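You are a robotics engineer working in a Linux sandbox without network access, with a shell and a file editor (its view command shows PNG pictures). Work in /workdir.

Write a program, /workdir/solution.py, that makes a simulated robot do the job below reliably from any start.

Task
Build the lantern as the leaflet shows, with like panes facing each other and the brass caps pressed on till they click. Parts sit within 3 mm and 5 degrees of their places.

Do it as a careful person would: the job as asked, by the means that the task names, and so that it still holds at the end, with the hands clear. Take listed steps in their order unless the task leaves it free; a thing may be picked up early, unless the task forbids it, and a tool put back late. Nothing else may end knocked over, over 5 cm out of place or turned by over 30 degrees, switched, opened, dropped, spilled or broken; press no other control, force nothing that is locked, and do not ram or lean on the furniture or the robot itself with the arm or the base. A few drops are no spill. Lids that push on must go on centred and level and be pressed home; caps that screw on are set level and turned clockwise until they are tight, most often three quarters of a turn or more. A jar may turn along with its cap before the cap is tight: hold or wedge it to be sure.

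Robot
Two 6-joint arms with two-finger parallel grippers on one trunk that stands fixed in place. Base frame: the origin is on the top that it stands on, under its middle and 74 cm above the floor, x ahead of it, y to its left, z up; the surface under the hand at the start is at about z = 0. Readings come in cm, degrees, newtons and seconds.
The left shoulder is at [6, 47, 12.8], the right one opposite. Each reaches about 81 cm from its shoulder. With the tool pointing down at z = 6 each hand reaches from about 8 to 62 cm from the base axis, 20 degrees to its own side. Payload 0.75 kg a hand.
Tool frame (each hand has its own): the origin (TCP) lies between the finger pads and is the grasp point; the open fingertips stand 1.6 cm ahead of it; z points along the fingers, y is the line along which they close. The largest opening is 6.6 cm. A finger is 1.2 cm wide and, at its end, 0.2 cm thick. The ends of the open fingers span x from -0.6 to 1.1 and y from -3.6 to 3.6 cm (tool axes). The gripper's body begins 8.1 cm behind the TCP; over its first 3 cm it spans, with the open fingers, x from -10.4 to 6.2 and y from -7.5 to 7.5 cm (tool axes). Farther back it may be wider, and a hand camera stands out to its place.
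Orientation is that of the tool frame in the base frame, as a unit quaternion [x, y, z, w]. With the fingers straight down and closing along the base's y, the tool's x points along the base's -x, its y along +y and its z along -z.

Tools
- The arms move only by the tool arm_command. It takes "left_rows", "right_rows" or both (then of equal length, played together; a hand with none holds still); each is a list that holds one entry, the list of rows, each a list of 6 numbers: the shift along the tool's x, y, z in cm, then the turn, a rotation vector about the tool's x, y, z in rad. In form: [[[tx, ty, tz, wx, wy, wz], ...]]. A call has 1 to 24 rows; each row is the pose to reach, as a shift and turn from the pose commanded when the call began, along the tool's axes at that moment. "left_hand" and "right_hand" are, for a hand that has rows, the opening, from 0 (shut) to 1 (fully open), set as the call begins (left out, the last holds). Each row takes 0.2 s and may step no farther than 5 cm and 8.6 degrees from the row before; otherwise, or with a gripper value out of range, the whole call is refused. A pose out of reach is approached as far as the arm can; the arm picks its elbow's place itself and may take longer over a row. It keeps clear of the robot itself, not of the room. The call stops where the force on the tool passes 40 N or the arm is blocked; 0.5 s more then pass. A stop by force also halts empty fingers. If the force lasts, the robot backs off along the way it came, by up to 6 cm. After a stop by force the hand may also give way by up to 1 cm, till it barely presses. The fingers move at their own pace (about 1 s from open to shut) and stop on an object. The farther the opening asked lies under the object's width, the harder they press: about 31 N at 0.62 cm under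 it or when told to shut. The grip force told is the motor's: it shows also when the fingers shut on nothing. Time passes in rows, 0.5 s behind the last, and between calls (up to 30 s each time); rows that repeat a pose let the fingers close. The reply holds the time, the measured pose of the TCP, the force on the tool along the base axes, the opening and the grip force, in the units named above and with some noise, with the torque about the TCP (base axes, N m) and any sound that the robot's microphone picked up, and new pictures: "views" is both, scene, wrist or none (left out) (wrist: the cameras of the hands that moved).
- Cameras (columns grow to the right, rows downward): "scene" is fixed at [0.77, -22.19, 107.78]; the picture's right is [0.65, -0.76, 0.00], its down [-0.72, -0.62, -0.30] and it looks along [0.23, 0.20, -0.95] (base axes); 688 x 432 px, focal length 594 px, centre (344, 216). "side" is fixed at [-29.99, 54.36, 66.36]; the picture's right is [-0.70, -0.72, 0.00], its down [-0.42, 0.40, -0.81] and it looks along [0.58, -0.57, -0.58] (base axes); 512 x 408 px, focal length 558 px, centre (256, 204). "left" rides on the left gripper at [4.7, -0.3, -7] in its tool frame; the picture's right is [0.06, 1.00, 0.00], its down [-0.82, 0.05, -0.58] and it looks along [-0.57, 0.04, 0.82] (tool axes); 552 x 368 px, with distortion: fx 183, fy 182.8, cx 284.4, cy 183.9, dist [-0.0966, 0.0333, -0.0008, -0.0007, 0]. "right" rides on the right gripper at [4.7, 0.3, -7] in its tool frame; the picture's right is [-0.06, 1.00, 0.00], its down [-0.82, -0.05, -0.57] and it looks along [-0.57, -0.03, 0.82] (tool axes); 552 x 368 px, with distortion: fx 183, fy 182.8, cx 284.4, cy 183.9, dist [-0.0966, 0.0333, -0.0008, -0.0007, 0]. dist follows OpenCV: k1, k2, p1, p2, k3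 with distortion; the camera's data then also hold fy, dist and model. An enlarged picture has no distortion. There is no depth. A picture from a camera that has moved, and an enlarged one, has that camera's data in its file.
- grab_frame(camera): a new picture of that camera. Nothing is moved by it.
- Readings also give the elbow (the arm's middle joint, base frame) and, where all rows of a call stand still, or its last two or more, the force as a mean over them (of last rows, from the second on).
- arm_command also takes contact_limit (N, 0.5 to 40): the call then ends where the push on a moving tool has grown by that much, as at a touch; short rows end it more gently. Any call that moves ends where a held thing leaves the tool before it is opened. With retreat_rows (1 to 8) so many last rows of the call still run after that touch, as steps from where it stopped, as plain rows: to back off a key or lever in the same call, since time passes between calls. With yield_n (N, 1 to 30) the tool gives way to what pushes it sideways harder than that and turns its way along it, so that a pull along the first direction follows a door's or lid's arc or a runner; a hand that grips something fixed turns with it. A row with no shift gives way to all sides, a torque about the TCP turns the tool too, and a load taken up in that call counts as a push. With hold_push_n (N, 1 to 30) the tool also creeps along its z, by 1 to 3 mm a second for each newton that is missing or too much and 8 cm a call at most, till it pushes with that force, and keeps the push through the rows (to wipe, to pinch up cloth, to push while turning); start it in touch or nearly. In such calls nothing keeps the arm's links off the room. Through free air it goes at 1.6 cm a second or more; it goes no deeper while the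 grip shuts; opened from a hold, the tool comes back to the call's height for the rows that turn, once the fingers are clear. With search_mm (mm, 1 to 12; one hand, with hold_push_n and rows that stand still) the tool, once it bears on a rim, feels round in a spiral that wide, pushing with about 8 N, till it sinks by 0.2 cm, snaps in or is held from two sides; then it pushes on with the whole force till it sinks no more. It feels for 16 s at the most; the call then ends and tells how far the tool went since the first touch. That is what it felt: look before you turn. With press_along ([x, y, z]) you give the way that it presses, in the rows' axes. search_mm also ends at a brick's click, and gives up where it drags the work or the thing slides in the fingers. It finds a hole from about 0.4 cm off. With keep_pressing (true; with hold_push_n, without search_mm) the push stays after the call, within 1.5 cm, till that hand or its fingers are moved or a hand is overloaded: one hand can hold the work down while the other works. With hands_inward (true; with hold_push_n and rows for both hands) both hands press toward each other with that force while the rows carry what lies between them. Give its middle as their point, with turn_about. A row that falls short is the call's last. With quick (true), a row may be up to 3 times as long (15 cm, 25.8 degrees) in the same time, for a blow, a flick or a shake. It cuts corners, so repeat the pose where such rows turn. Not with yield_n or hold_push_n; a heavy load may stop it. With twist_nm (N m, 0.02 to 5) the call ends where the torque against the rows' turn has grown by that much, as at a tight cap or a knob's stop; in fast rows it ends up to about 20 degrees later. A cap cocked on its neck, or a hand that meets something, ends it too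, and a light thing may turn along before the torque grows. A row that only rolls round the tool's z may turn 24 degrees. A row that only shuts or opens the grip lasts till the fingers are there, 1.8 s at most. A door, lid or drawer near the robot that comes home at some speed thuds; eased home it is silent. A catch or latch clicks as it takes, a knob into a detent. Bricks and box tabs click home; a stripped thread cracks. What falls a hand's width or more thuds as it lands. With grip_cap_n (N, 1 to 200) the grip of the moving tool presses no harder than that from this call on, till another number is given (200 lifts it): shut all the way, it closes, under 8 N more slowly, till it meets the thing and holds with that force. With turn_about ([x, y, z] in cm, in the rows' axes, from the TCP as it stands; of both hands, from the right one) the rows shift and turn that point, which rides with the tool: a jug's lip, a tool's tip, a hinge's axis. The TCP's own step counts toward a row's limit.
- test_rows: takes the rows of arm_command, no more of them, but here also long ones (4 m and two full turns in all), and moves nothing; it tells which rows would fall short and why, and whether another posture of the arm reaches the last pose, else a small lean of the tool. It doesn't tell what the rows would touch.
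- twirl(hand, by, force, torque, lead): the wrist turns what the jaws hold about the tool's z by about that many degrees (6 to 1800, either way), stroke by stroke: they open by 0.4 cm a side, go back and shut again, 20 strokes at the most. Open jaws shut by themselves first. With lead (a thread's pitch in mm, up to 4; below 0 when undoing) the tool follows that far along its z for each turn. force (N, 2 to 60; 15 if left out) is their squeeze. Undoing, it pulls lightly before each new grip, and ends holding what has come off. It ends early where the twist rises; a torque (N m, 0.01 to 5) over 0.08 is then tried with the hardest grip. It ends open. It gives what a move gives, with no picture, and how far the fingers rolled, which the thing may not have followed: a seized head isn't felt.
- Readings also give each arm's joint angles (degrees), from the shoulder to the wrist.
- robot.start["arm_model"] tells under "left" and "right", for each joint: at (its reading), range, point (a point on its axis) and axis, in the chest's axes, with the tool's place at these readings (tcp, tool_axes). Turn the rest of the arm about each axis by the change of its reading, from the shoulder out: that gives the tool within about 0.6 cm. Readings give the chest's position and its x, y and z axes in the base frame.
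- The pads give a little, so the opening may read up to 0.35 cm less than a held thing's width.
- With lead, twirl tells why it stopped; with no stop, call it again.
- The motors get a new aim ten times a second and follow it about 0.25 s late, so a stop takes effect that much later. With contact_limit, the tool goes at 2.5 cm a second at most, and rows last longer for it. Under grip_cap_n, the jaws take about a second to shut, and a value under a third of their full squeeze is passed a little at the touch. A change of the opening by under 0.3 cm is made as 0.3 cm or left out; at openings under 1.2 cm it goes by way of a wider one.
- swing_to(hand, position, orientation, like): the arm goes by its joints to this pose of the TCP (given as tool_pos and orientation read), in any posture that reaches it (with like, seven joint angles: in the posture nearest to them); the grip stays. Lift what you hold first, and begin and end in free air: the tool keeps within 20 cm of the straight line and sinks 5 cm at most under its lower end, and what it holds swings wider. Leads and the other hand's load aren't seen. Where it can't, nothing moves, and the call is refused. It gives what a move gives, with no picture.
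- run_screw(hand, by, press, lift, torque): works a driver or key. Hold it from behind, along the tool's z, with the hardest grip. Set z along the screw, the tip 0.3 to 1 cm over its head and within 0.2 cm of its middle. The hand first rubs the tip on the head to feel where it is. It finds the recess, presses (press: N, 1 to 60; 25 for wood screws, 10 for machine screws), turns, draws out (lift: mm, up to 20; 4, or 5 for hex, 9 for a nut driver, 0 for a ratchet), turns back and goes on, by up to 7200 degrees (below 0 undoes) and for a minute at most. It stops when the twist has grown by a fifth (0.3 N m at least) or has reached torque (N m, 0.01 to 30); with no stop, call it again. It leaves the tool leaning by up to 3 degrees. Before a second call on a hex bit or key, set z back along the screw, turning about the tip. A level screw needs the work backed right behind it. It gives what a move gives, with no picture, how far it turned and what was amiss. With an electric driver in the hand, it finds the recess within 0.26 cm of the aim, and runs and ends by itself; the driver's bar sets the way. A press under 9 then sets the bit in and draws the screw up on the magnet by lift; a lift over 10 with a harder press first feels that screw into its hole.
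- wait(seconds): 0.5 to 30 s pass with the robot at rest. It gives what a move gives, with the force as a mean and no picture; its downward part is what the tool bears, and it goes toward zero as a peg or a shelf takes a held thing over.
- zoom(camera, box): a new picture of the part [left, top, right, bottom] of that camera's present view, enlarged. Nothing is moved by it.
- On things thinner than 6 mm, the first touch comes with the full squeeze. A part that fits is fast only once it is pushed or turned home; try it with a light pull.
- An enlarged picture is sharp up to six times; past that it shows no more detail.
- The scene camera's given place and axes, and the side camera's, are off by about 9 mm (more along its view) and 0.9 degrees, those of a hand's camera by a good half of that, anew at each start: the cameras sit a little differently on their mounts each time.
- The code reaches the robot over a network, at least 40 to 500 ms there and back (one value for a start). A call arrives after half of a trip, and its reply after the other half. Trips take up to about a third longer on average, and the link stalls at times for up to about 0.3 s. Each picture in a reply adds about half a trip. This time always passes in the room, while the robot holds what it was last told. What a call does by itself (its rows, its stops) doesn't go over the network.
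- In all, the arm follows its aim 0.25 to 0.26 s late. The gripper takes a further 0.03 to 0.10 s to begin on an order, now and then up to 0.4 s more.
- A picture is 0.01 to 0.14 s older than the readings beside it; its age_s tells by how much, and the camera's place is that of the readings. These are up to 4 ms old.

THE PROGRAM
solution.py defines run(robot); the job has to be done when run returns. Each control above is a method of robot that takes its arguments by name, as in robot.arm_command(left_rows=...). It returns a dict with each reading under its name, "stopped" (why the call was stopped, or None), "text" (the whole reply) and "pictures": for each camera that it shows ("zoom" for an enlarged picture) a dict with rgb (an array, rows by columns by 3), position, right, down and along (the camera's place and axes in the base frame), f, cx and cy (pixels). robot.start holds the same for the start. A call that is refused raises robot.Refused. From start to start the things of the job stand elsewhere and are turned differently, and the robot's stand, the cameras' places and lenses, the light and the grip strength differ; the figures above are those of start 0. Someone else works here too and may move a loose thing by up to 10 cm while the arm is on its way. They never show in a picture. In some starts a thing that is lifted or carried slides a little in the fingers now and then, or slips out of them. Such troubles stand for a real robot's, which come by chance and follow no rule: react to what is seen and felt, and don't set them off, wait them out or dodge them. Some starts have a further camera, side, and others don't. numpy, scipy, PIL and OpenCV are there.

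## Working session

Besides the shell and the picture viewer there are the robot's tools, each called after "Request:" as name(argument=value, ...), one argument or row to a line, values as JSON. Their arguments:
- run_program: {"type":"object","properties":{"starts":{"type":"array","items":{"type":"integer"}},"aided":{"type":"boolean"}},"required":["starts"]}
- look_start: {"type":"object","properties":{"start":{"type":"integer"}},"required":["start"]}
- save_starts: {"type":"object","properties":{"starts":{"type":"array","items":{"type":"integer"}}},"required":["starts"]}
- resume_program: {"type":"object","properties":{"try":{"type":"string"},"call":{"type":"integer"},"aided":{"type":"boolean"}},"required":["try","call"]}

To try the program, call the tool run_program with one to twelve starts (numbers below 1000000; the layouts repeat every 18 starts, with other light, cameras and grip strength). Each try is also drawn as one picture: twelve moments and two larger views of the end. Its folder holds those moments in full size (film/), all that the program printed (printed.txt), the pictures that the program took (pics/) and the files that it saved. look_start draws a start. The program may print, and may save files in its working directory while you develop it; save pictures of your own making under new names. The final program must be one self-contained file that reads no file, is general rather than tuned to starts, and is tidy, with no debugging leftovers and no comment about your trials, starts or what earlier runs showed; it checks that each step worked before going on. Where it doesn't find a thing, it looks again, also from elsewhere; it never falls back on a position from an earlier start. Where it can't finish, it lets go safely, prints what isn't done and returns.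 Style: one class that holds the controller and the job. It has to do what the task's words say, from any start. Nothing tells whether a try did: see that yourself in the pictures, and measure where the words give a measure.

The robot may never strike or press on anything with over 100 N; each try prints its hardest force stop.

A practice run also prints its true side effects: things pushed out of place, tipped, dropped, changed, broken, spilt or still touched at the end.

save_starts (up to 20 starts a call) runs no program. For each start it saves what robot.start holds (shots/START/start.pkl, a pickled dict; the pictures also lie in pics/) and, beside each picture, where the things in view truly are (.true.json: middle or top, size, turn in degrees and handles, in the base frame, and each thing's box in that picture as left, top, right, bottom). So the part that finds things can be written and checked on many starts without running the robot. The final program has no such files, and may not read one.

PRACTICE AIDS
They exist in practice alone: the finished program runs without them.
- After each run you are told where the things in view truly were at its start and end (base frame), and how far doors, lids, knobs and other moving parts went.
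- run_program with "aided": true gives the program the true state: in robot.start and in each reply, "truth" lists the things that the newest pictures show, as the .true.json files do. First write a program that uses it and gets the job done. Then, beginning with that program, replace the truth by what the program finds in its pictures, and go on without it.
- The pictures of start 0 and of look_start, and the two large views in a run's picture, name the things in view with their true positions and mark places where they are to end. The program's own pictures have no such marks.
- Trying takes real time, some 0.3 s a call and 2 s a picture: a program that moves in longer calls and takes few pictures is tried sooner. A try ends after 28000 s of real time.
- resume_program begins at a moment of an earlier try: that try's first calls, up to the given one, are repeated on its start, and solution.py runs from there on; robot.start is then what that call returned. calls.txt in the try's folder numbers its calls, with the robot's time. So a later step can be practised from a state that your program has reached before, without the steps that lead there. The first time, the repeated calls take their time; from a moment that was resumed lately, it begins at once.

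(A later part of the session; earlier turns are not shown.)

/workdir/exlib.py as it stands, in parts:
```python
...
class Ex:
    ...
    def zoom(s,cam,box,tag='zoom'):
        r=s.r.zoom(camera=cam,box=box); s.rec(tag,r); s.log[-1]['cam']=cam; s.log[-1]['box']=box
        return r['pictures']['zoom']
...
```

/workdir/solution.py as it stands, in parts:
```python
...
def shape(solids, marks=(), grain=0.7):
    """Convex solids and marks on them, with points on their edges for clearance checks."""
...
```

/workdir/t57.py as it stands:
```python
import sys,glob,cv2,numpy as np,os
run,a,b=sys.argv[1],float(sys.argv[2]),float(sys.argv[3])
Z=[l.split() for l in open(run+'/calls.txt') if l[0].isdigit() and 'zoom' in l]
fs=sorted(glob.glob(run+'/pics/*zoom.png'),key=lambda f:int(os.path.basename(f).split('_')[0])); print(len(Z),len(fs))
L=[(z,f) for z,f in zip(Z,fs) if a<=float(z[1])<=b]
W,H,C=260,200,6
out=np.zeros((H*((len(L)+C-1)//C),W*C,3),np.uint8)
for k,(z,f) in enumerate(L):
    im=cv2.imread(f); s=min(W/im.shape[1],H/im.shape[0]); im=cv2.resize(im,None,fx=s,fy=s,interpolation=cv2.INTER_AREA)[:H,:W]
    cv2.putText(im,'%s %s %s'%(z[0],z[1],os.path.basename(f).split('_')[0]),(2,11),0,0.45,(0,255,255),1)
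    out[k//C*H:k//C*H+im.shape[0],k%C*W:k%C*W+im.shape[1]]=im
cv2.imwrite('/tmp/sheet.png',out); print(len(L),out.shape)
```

View /tmp/s345a.png

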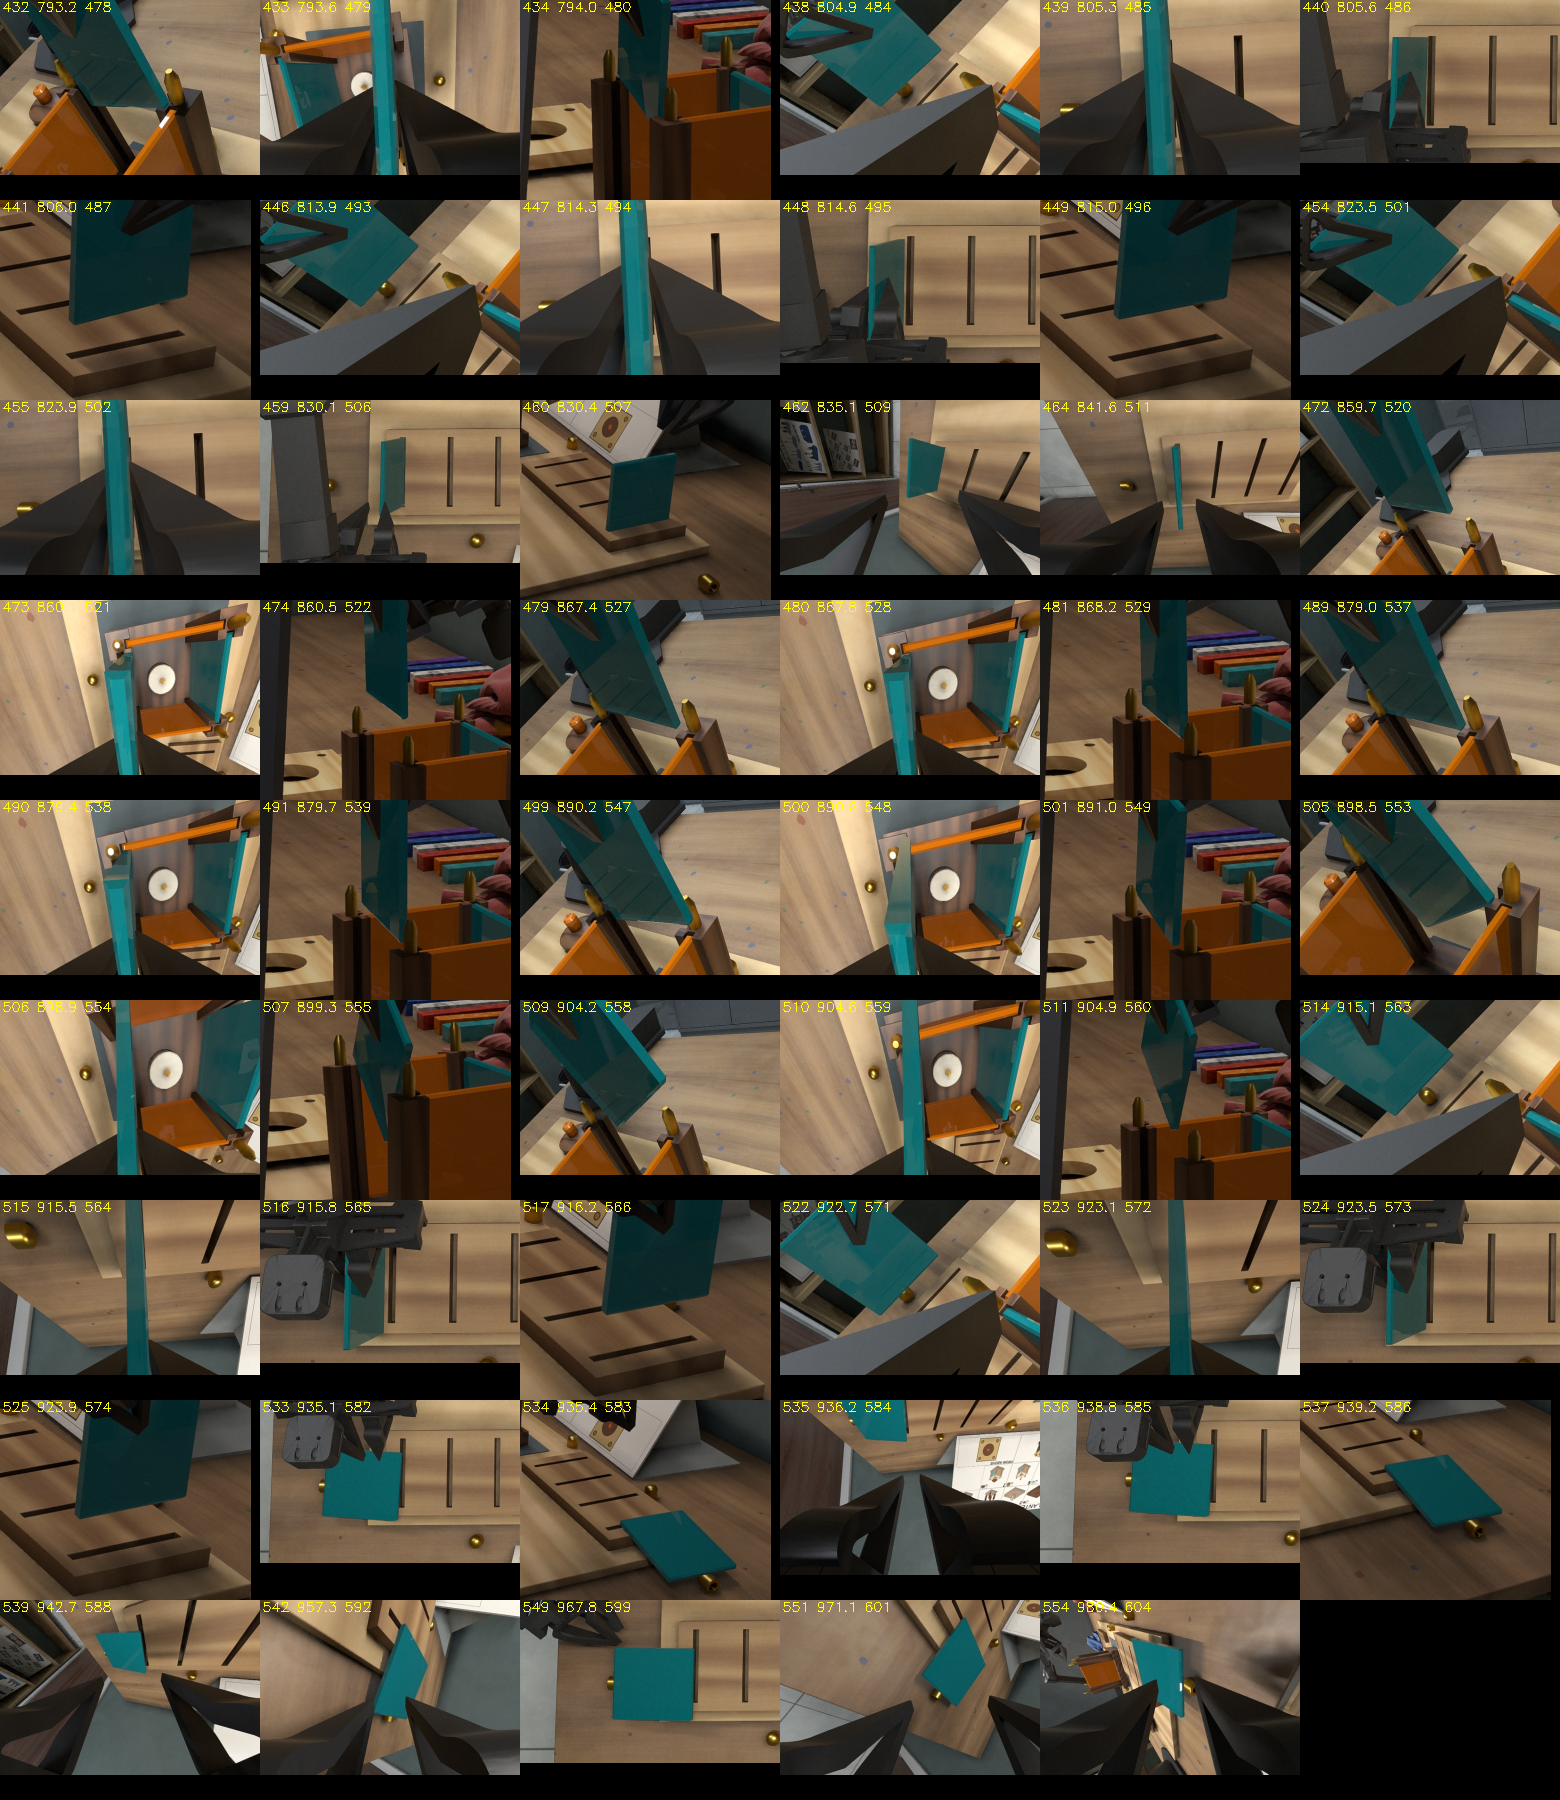

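```bash
cd /workdir; python t57.py runs/054_start345 730 795; cp /tmp/sheet.png /tmp/s345b.png; python - <<'E'
import cv2,glob,numpy as np
r='/workdir/runs/054_start345/pics/'
L=[]
for n in (478,479,480,537,538,539):
    f=glob.glob(r+'%03d_*zoom.png'%n)[0]; im=cv2.imread(f); s=min(520/im.shape[1],400/im.shape[0]); im=cv2.resize(im,None,fx=s,fy=s,interpolation=cv2.INTER_AREA)
    o=np.zeros((400,520,3),np.uint8); o[:im.shape[0],:im.shape[1]]=(255*(im[:400,:520]/255.)**0.7).astype(np.uint8); L.append(o)
cv2.imwrite('/tmp/big.png',np.vstack([np.hstack(L[:3]),np.hstack(L[3:])]))
E
grep -n "def carry" -A62 solution.py
```

```text
505 505
24 (800, 1560, 3)
1718:    def carry(self, part, plan, site):
1719-        """One try at taking a part to a site. If it won't go in, it is put back."""
1720-        arm = plan.arm
1721-        part.misses.append((arm, plan.grasp))
1722-        part.T, part.haunts, self.snapped = plan.start, [plan.start], False
1723-        if not self.take(part, plan):
1724-            return False
1725-        seated = self.is_fast(arm) or self.lift(arm, part, plan.lift) and self.put(arm, plan.goal, site)
1726-        if arm.held is part and not seated:
1727-            self.put_back(arm)
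1728-        elif np.linalg.norm((part.T - plan.goal)[:2, 3]) < 2:
1729-            part.haunts.insert(0, self.target_of(part, site))
1730-        if arm.held is part:
1731-            self.let_go(arm)
1732-        if not (site.snaps and self.snapped):
1733-            part.lost = not (seated and self.sits(part, site))
1734-        if site.snaps and not self.snapped and not part.lost:
1735-            self.press_dome(part, site)
1736-        if site.snaps and self.snapped:
1737-            part.T, part.lost = self.target_of(part, site), False
1738-        return self.snapped if site.snaps else not part.lost
1739-
1740-    def stroke(self, arm, way):
1741-        """Draws the fingertips along tool poses that lie just above a face, and lightly presses them on it."""
1742-        handling = HANDLING["face"]
1743-        tip, back = (0, 0, handling.ahead), at(0, 0, -handling.back)
1744-        if self.travel(arm, self.solve(arm, way[0] @ back), 2.0, handling.wide):
1745-            self.settle(arm, way[0], tip)
1746-            goals = [shifted(T, -1.1 * UP) for T in way]
1747-            if all(self.glide(arm, T, 0.3, touching=True) for T in goals[::2] + goals[-1:]):
1748-                lag = (apply(way[-1], tip) - apply(self.tool(arm), tip)) * (1, 1, 0)
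1749-                self.glide(arm, shifted(goals[-1], lag), 0.3, touching=True)
1750-            self.glide(arm, shifted(self.tool(arm), 1.5 * UP), 0.5, touching=True)
1751-            self.glide(arm, self.tool(arm) @ back, touching=True)
1752-
1753-    # ------------------------------------------------------------ snapping caps on
1754-
1755-    def press(self, arm, point, give, most):
1756-        """Pushes straight down with this point of the tool, ever harder, till a snap is heard or it gives way."""
1757-        levers = lever_arms(arm.side, arm.q, point) / 100
1758-        rest, start = self.aims_for(arm, arm.q, np.sign(levers)), apply(self.tool(arm), point)[2]
1759-        for force in range(6, most + 1, 3):
1760-            if self.snapped or start - apply(self.tool(arm), point)[2] > give or np.linalg.norm(arm.force) > 28:
1761-                break
1762-            if not self.send(arm, rest + np.outer(force - np.array([2, 1, 0]), levers / STIFFNESS)):
1763-                break
1764-        self.follow(arm, [arm.q], touching=True)
1765-
1766-    def press_dome(self, cap, site):
1767-        """Where the grip slides before the cap snaps, the fingertips press on its dome."""
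1768-        plan = self.plan(Record(kind="dome", T=cap.T, misses=cap.misses, room=ROOM), [cap.T], 0)
1769-        if plan is None:
1770-            return
1771-        arm, handling = plan.arm, HANDLING["dome"]
1772-        cap.misses.append((arm, plan.grasp))
1773-        over, tip, back = self.target_of(cap, site) @ plan.grasp, (0, 0, handling.ahead), at(0, 0, -handling.back)
1774-        if self.travel(arm, self.solve(arm, over @ back), 2.0, handling.wide):
1775-            self.settle(arm, over, tip, 0.08)
1776-            self.glide(arm, shifted(over, -0.7 * UP), 0.2, touching=True)
1777-            self.press(arm, tip, 0.8, 21)
1778-            self.glide(arm, shifted(self.tool(arm), 1.0 * UP), 0.5, touching=True)
1779-            self.glide(arm, self.tool(arm) @ back, touching=True)
1780-
```

View /tmp/s345b.png

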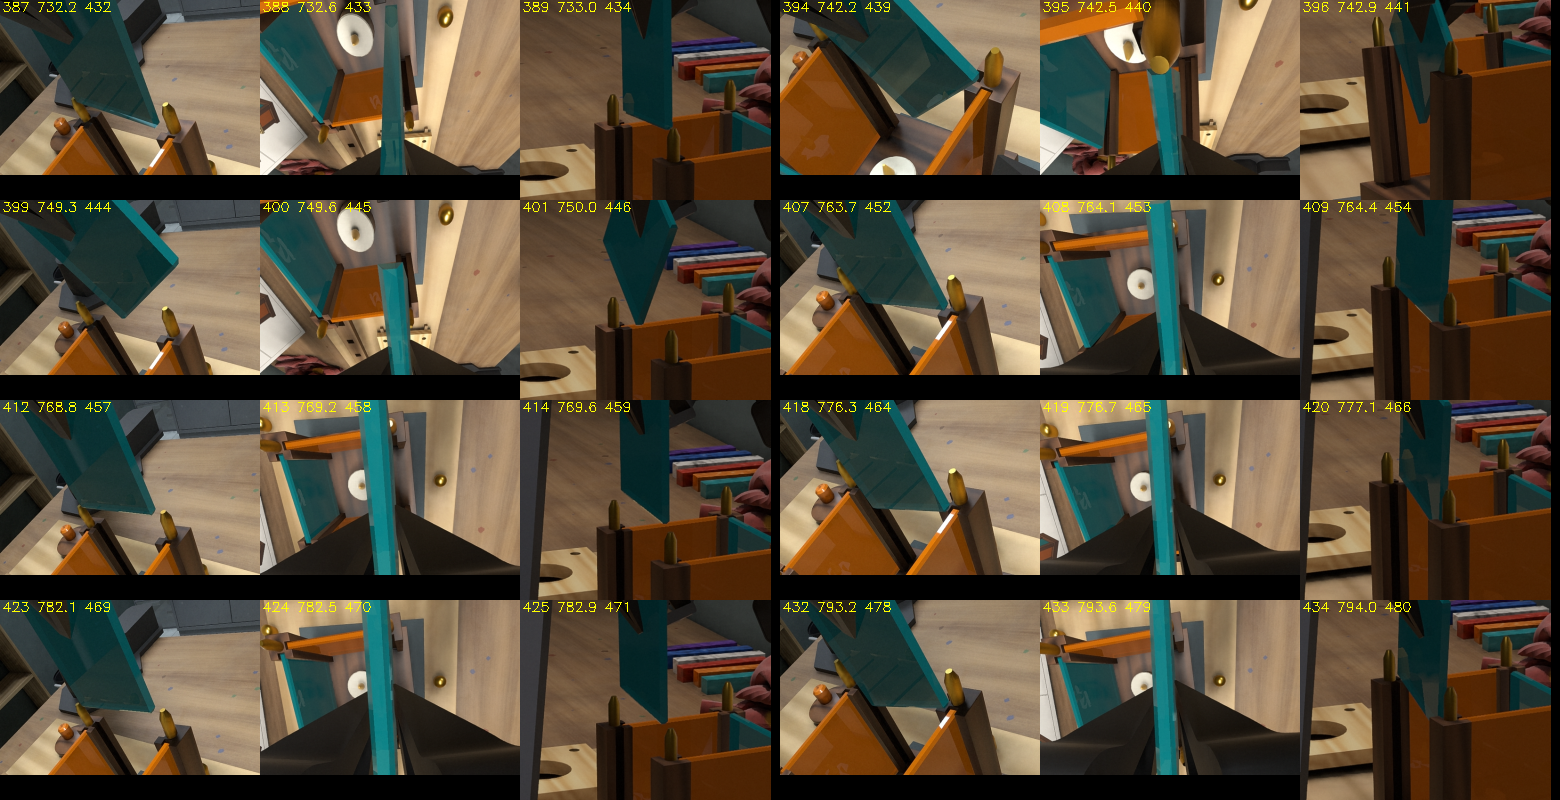

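View /tmp/big.png

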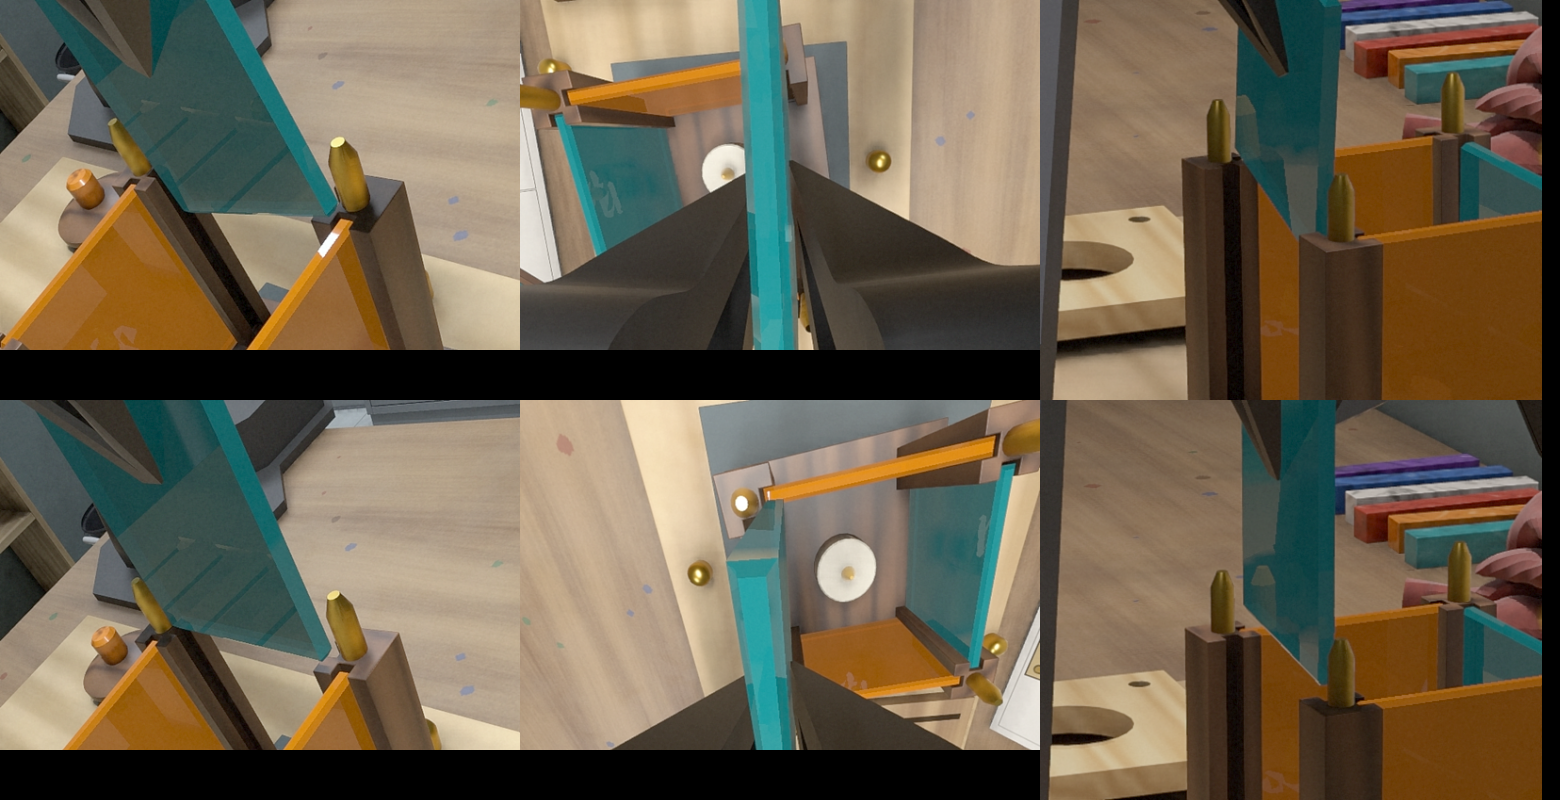

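```bash
cd /workdir; cat > /tmp/sub.py <<'E'
import sys,glob,cv2,numpy as np,os
run,a,b,n,outf=sys.argv[1],float(sys.argv[2]),float(sys.argv[3]),int(sys.argv[4]),sys.argv[5]
Z=[l.split() for l in open(run+'/calls.txt') if l[0].isdigit() and 'zoom' in l]
fs=sorted(glob.glob(run+'/pics/*zoom.png'),key=lambda f:int(os.path.basename(f).split('_')[0]))
L=[(z,f) for z,f in zip(Z,fs) if a<=float(z[1])<=b]
if len(L)>n: L=[L[int(i)] for i in np.linspace(0,len(L)-1,n)]
W,H,C=220,160,7
out=np.zeros((H*((len(L)+C-1)//C),W*C,3),np.uint8)
for k,(z,f) in enumerate(L):
    im=cv2.imread(f); s=min(W/im.shape[1],H/im.shape[0]); im=cv2.resize(im,None,fx=s,fy=s,interpolation=cv2.INTER_AREA)[:H,:W]
    cv2.putText(im,'%s %s'%(z[0],z[1]),(2,11),0,0.45,(0,255,255),1)
    out[k//C*H:k//C*H+im.shape[0],k%C*W:k%C*W+im.shape[1]]=im
cv2.imwrite(outf,out)
E
python /tmp/sub.py runs/054_start345 1960 2360 56 /tmp/a.png; python /tmp/sub.py runs/054_start352 590 800 42 /tmp/b.png; python /tmp/sub.py runs/054_start350 780 1030 49 /tmp/c.png
```

```text
(no output)
```

View /tmp/a.png

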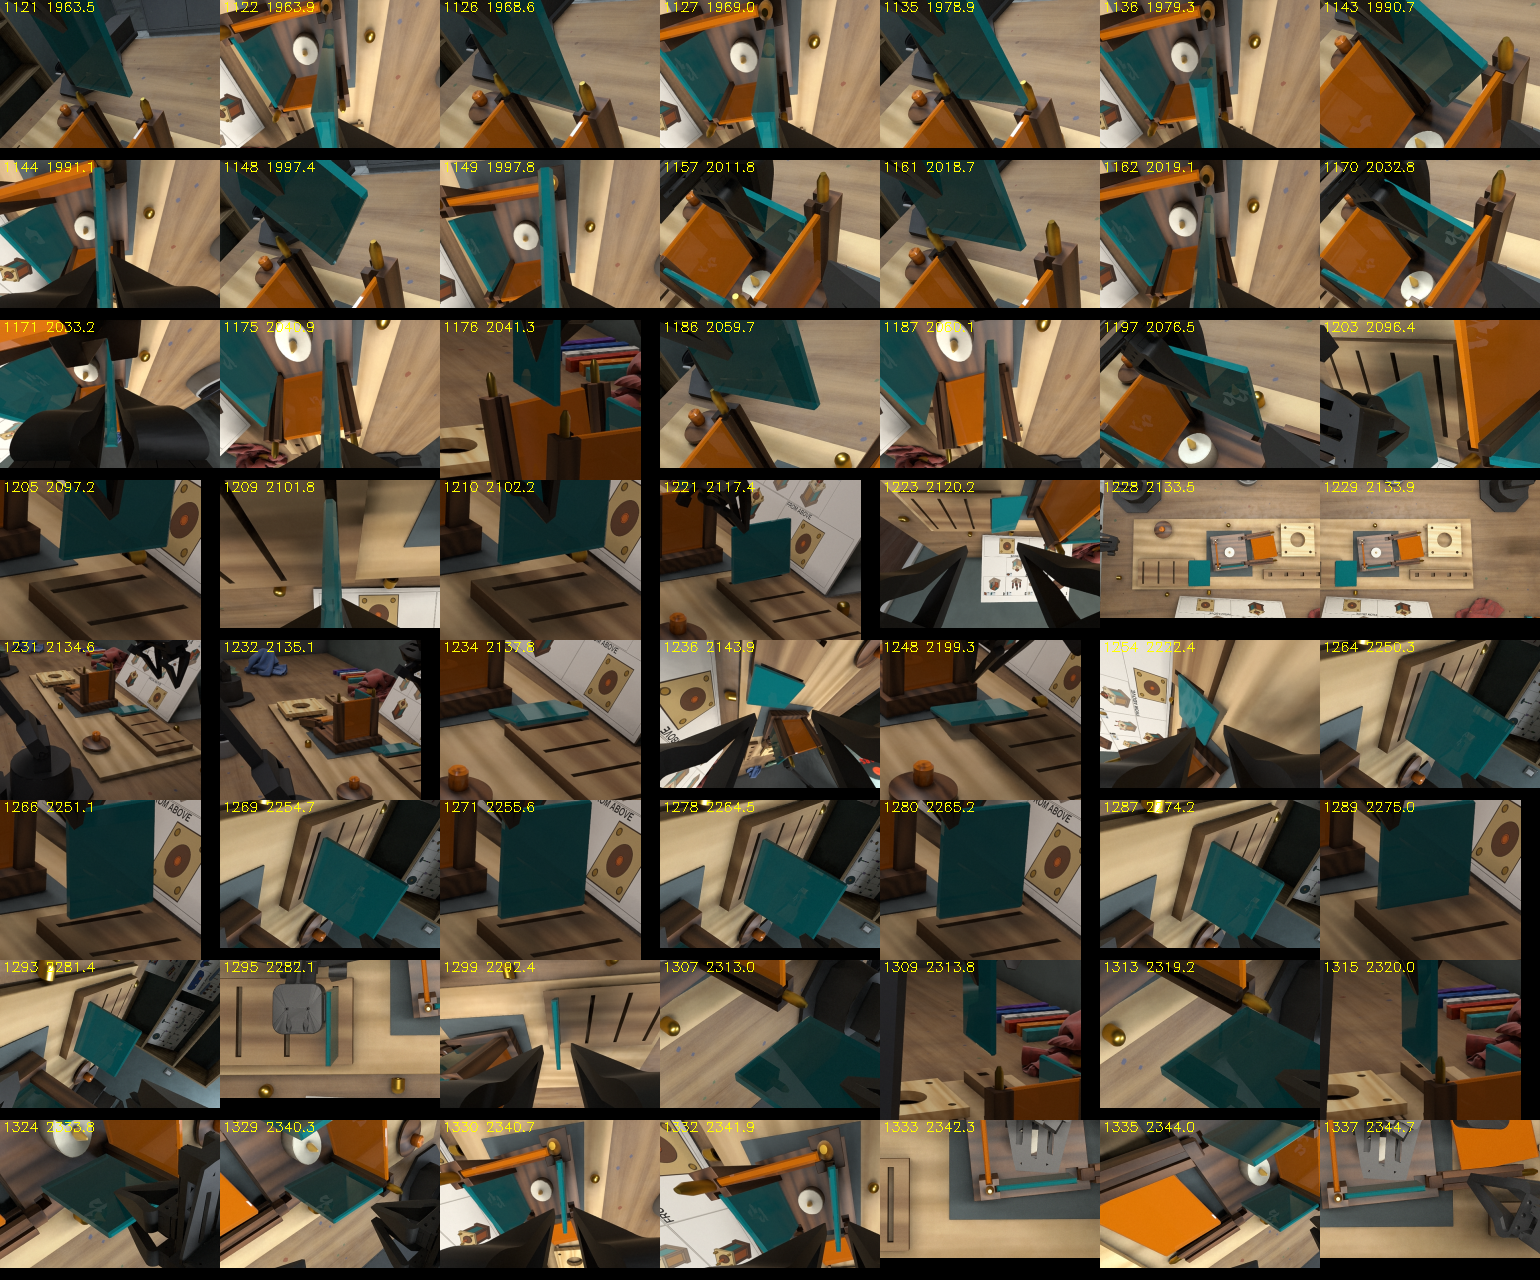

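View /tmp/b.png

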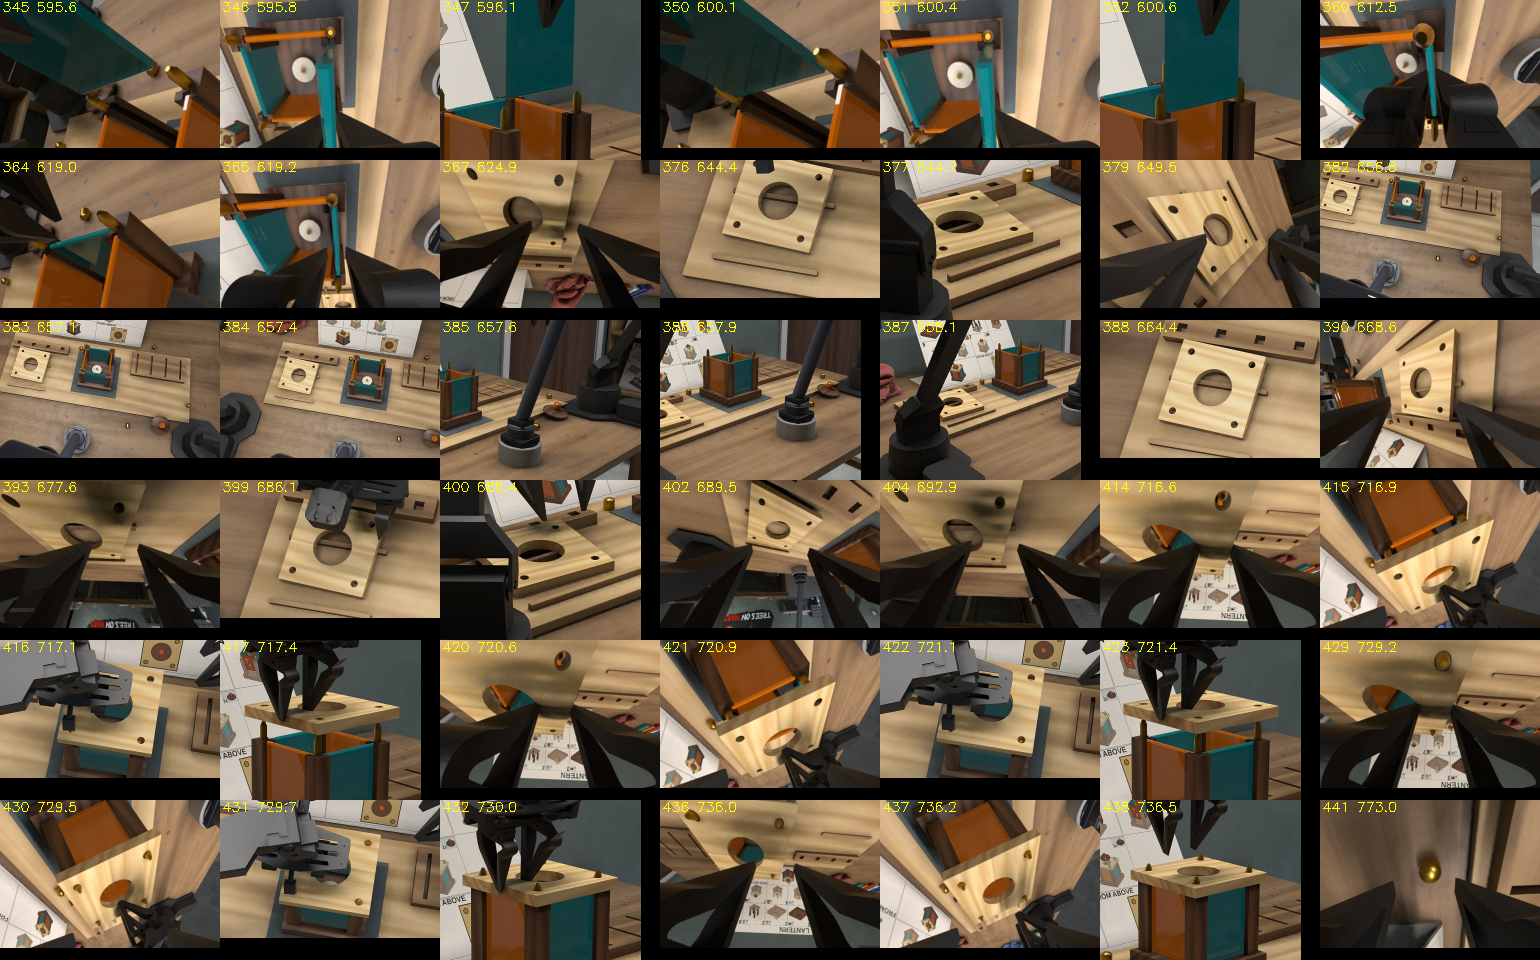

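View /tmp/c.png

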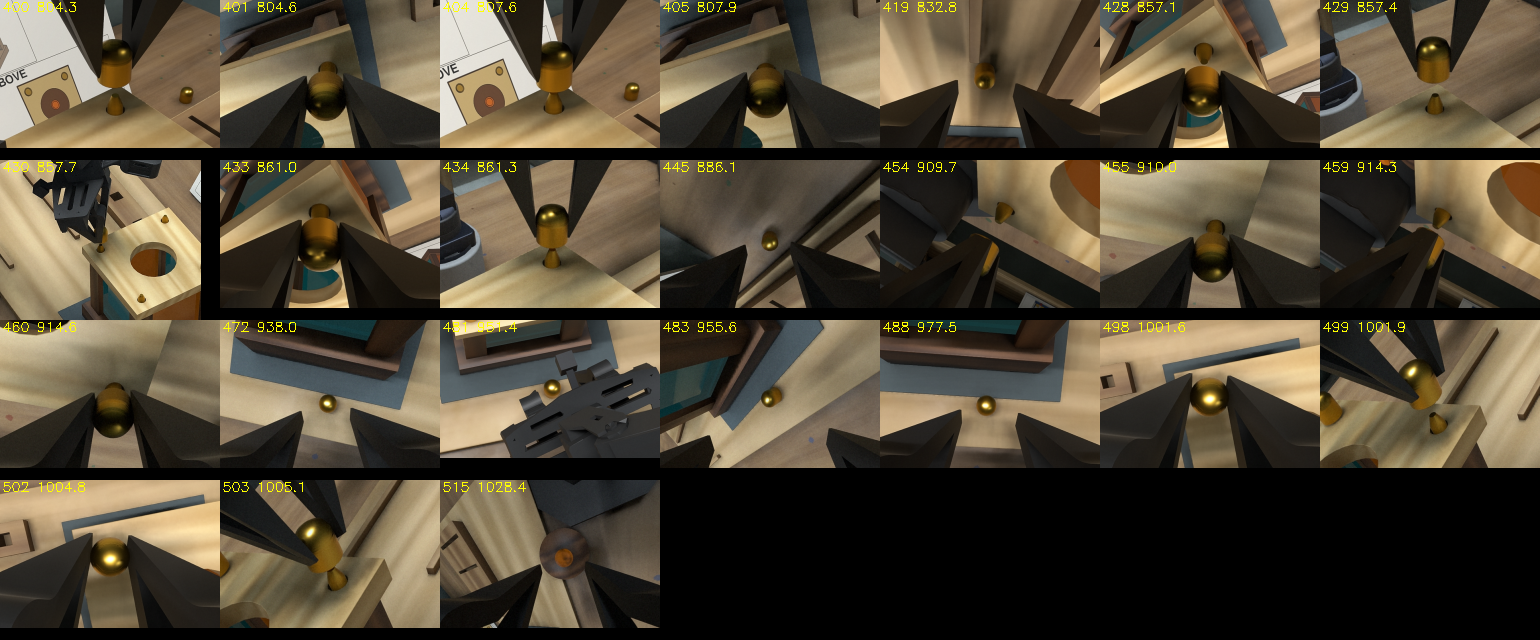

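```bash
cd /workdir; cmp solution.py runs/054_start365/solution.py && cmp solution.py v/final_k.py && echo identical; grep -n "open(\|pickle\|truth\|imwrite\|np.load" solution.py; grep -c "^class " solution.py; grep -n "^class \|^def run" solution.py
```

```text
identical
1
724:class LanternBuilder:
2064:def run(robot):
```

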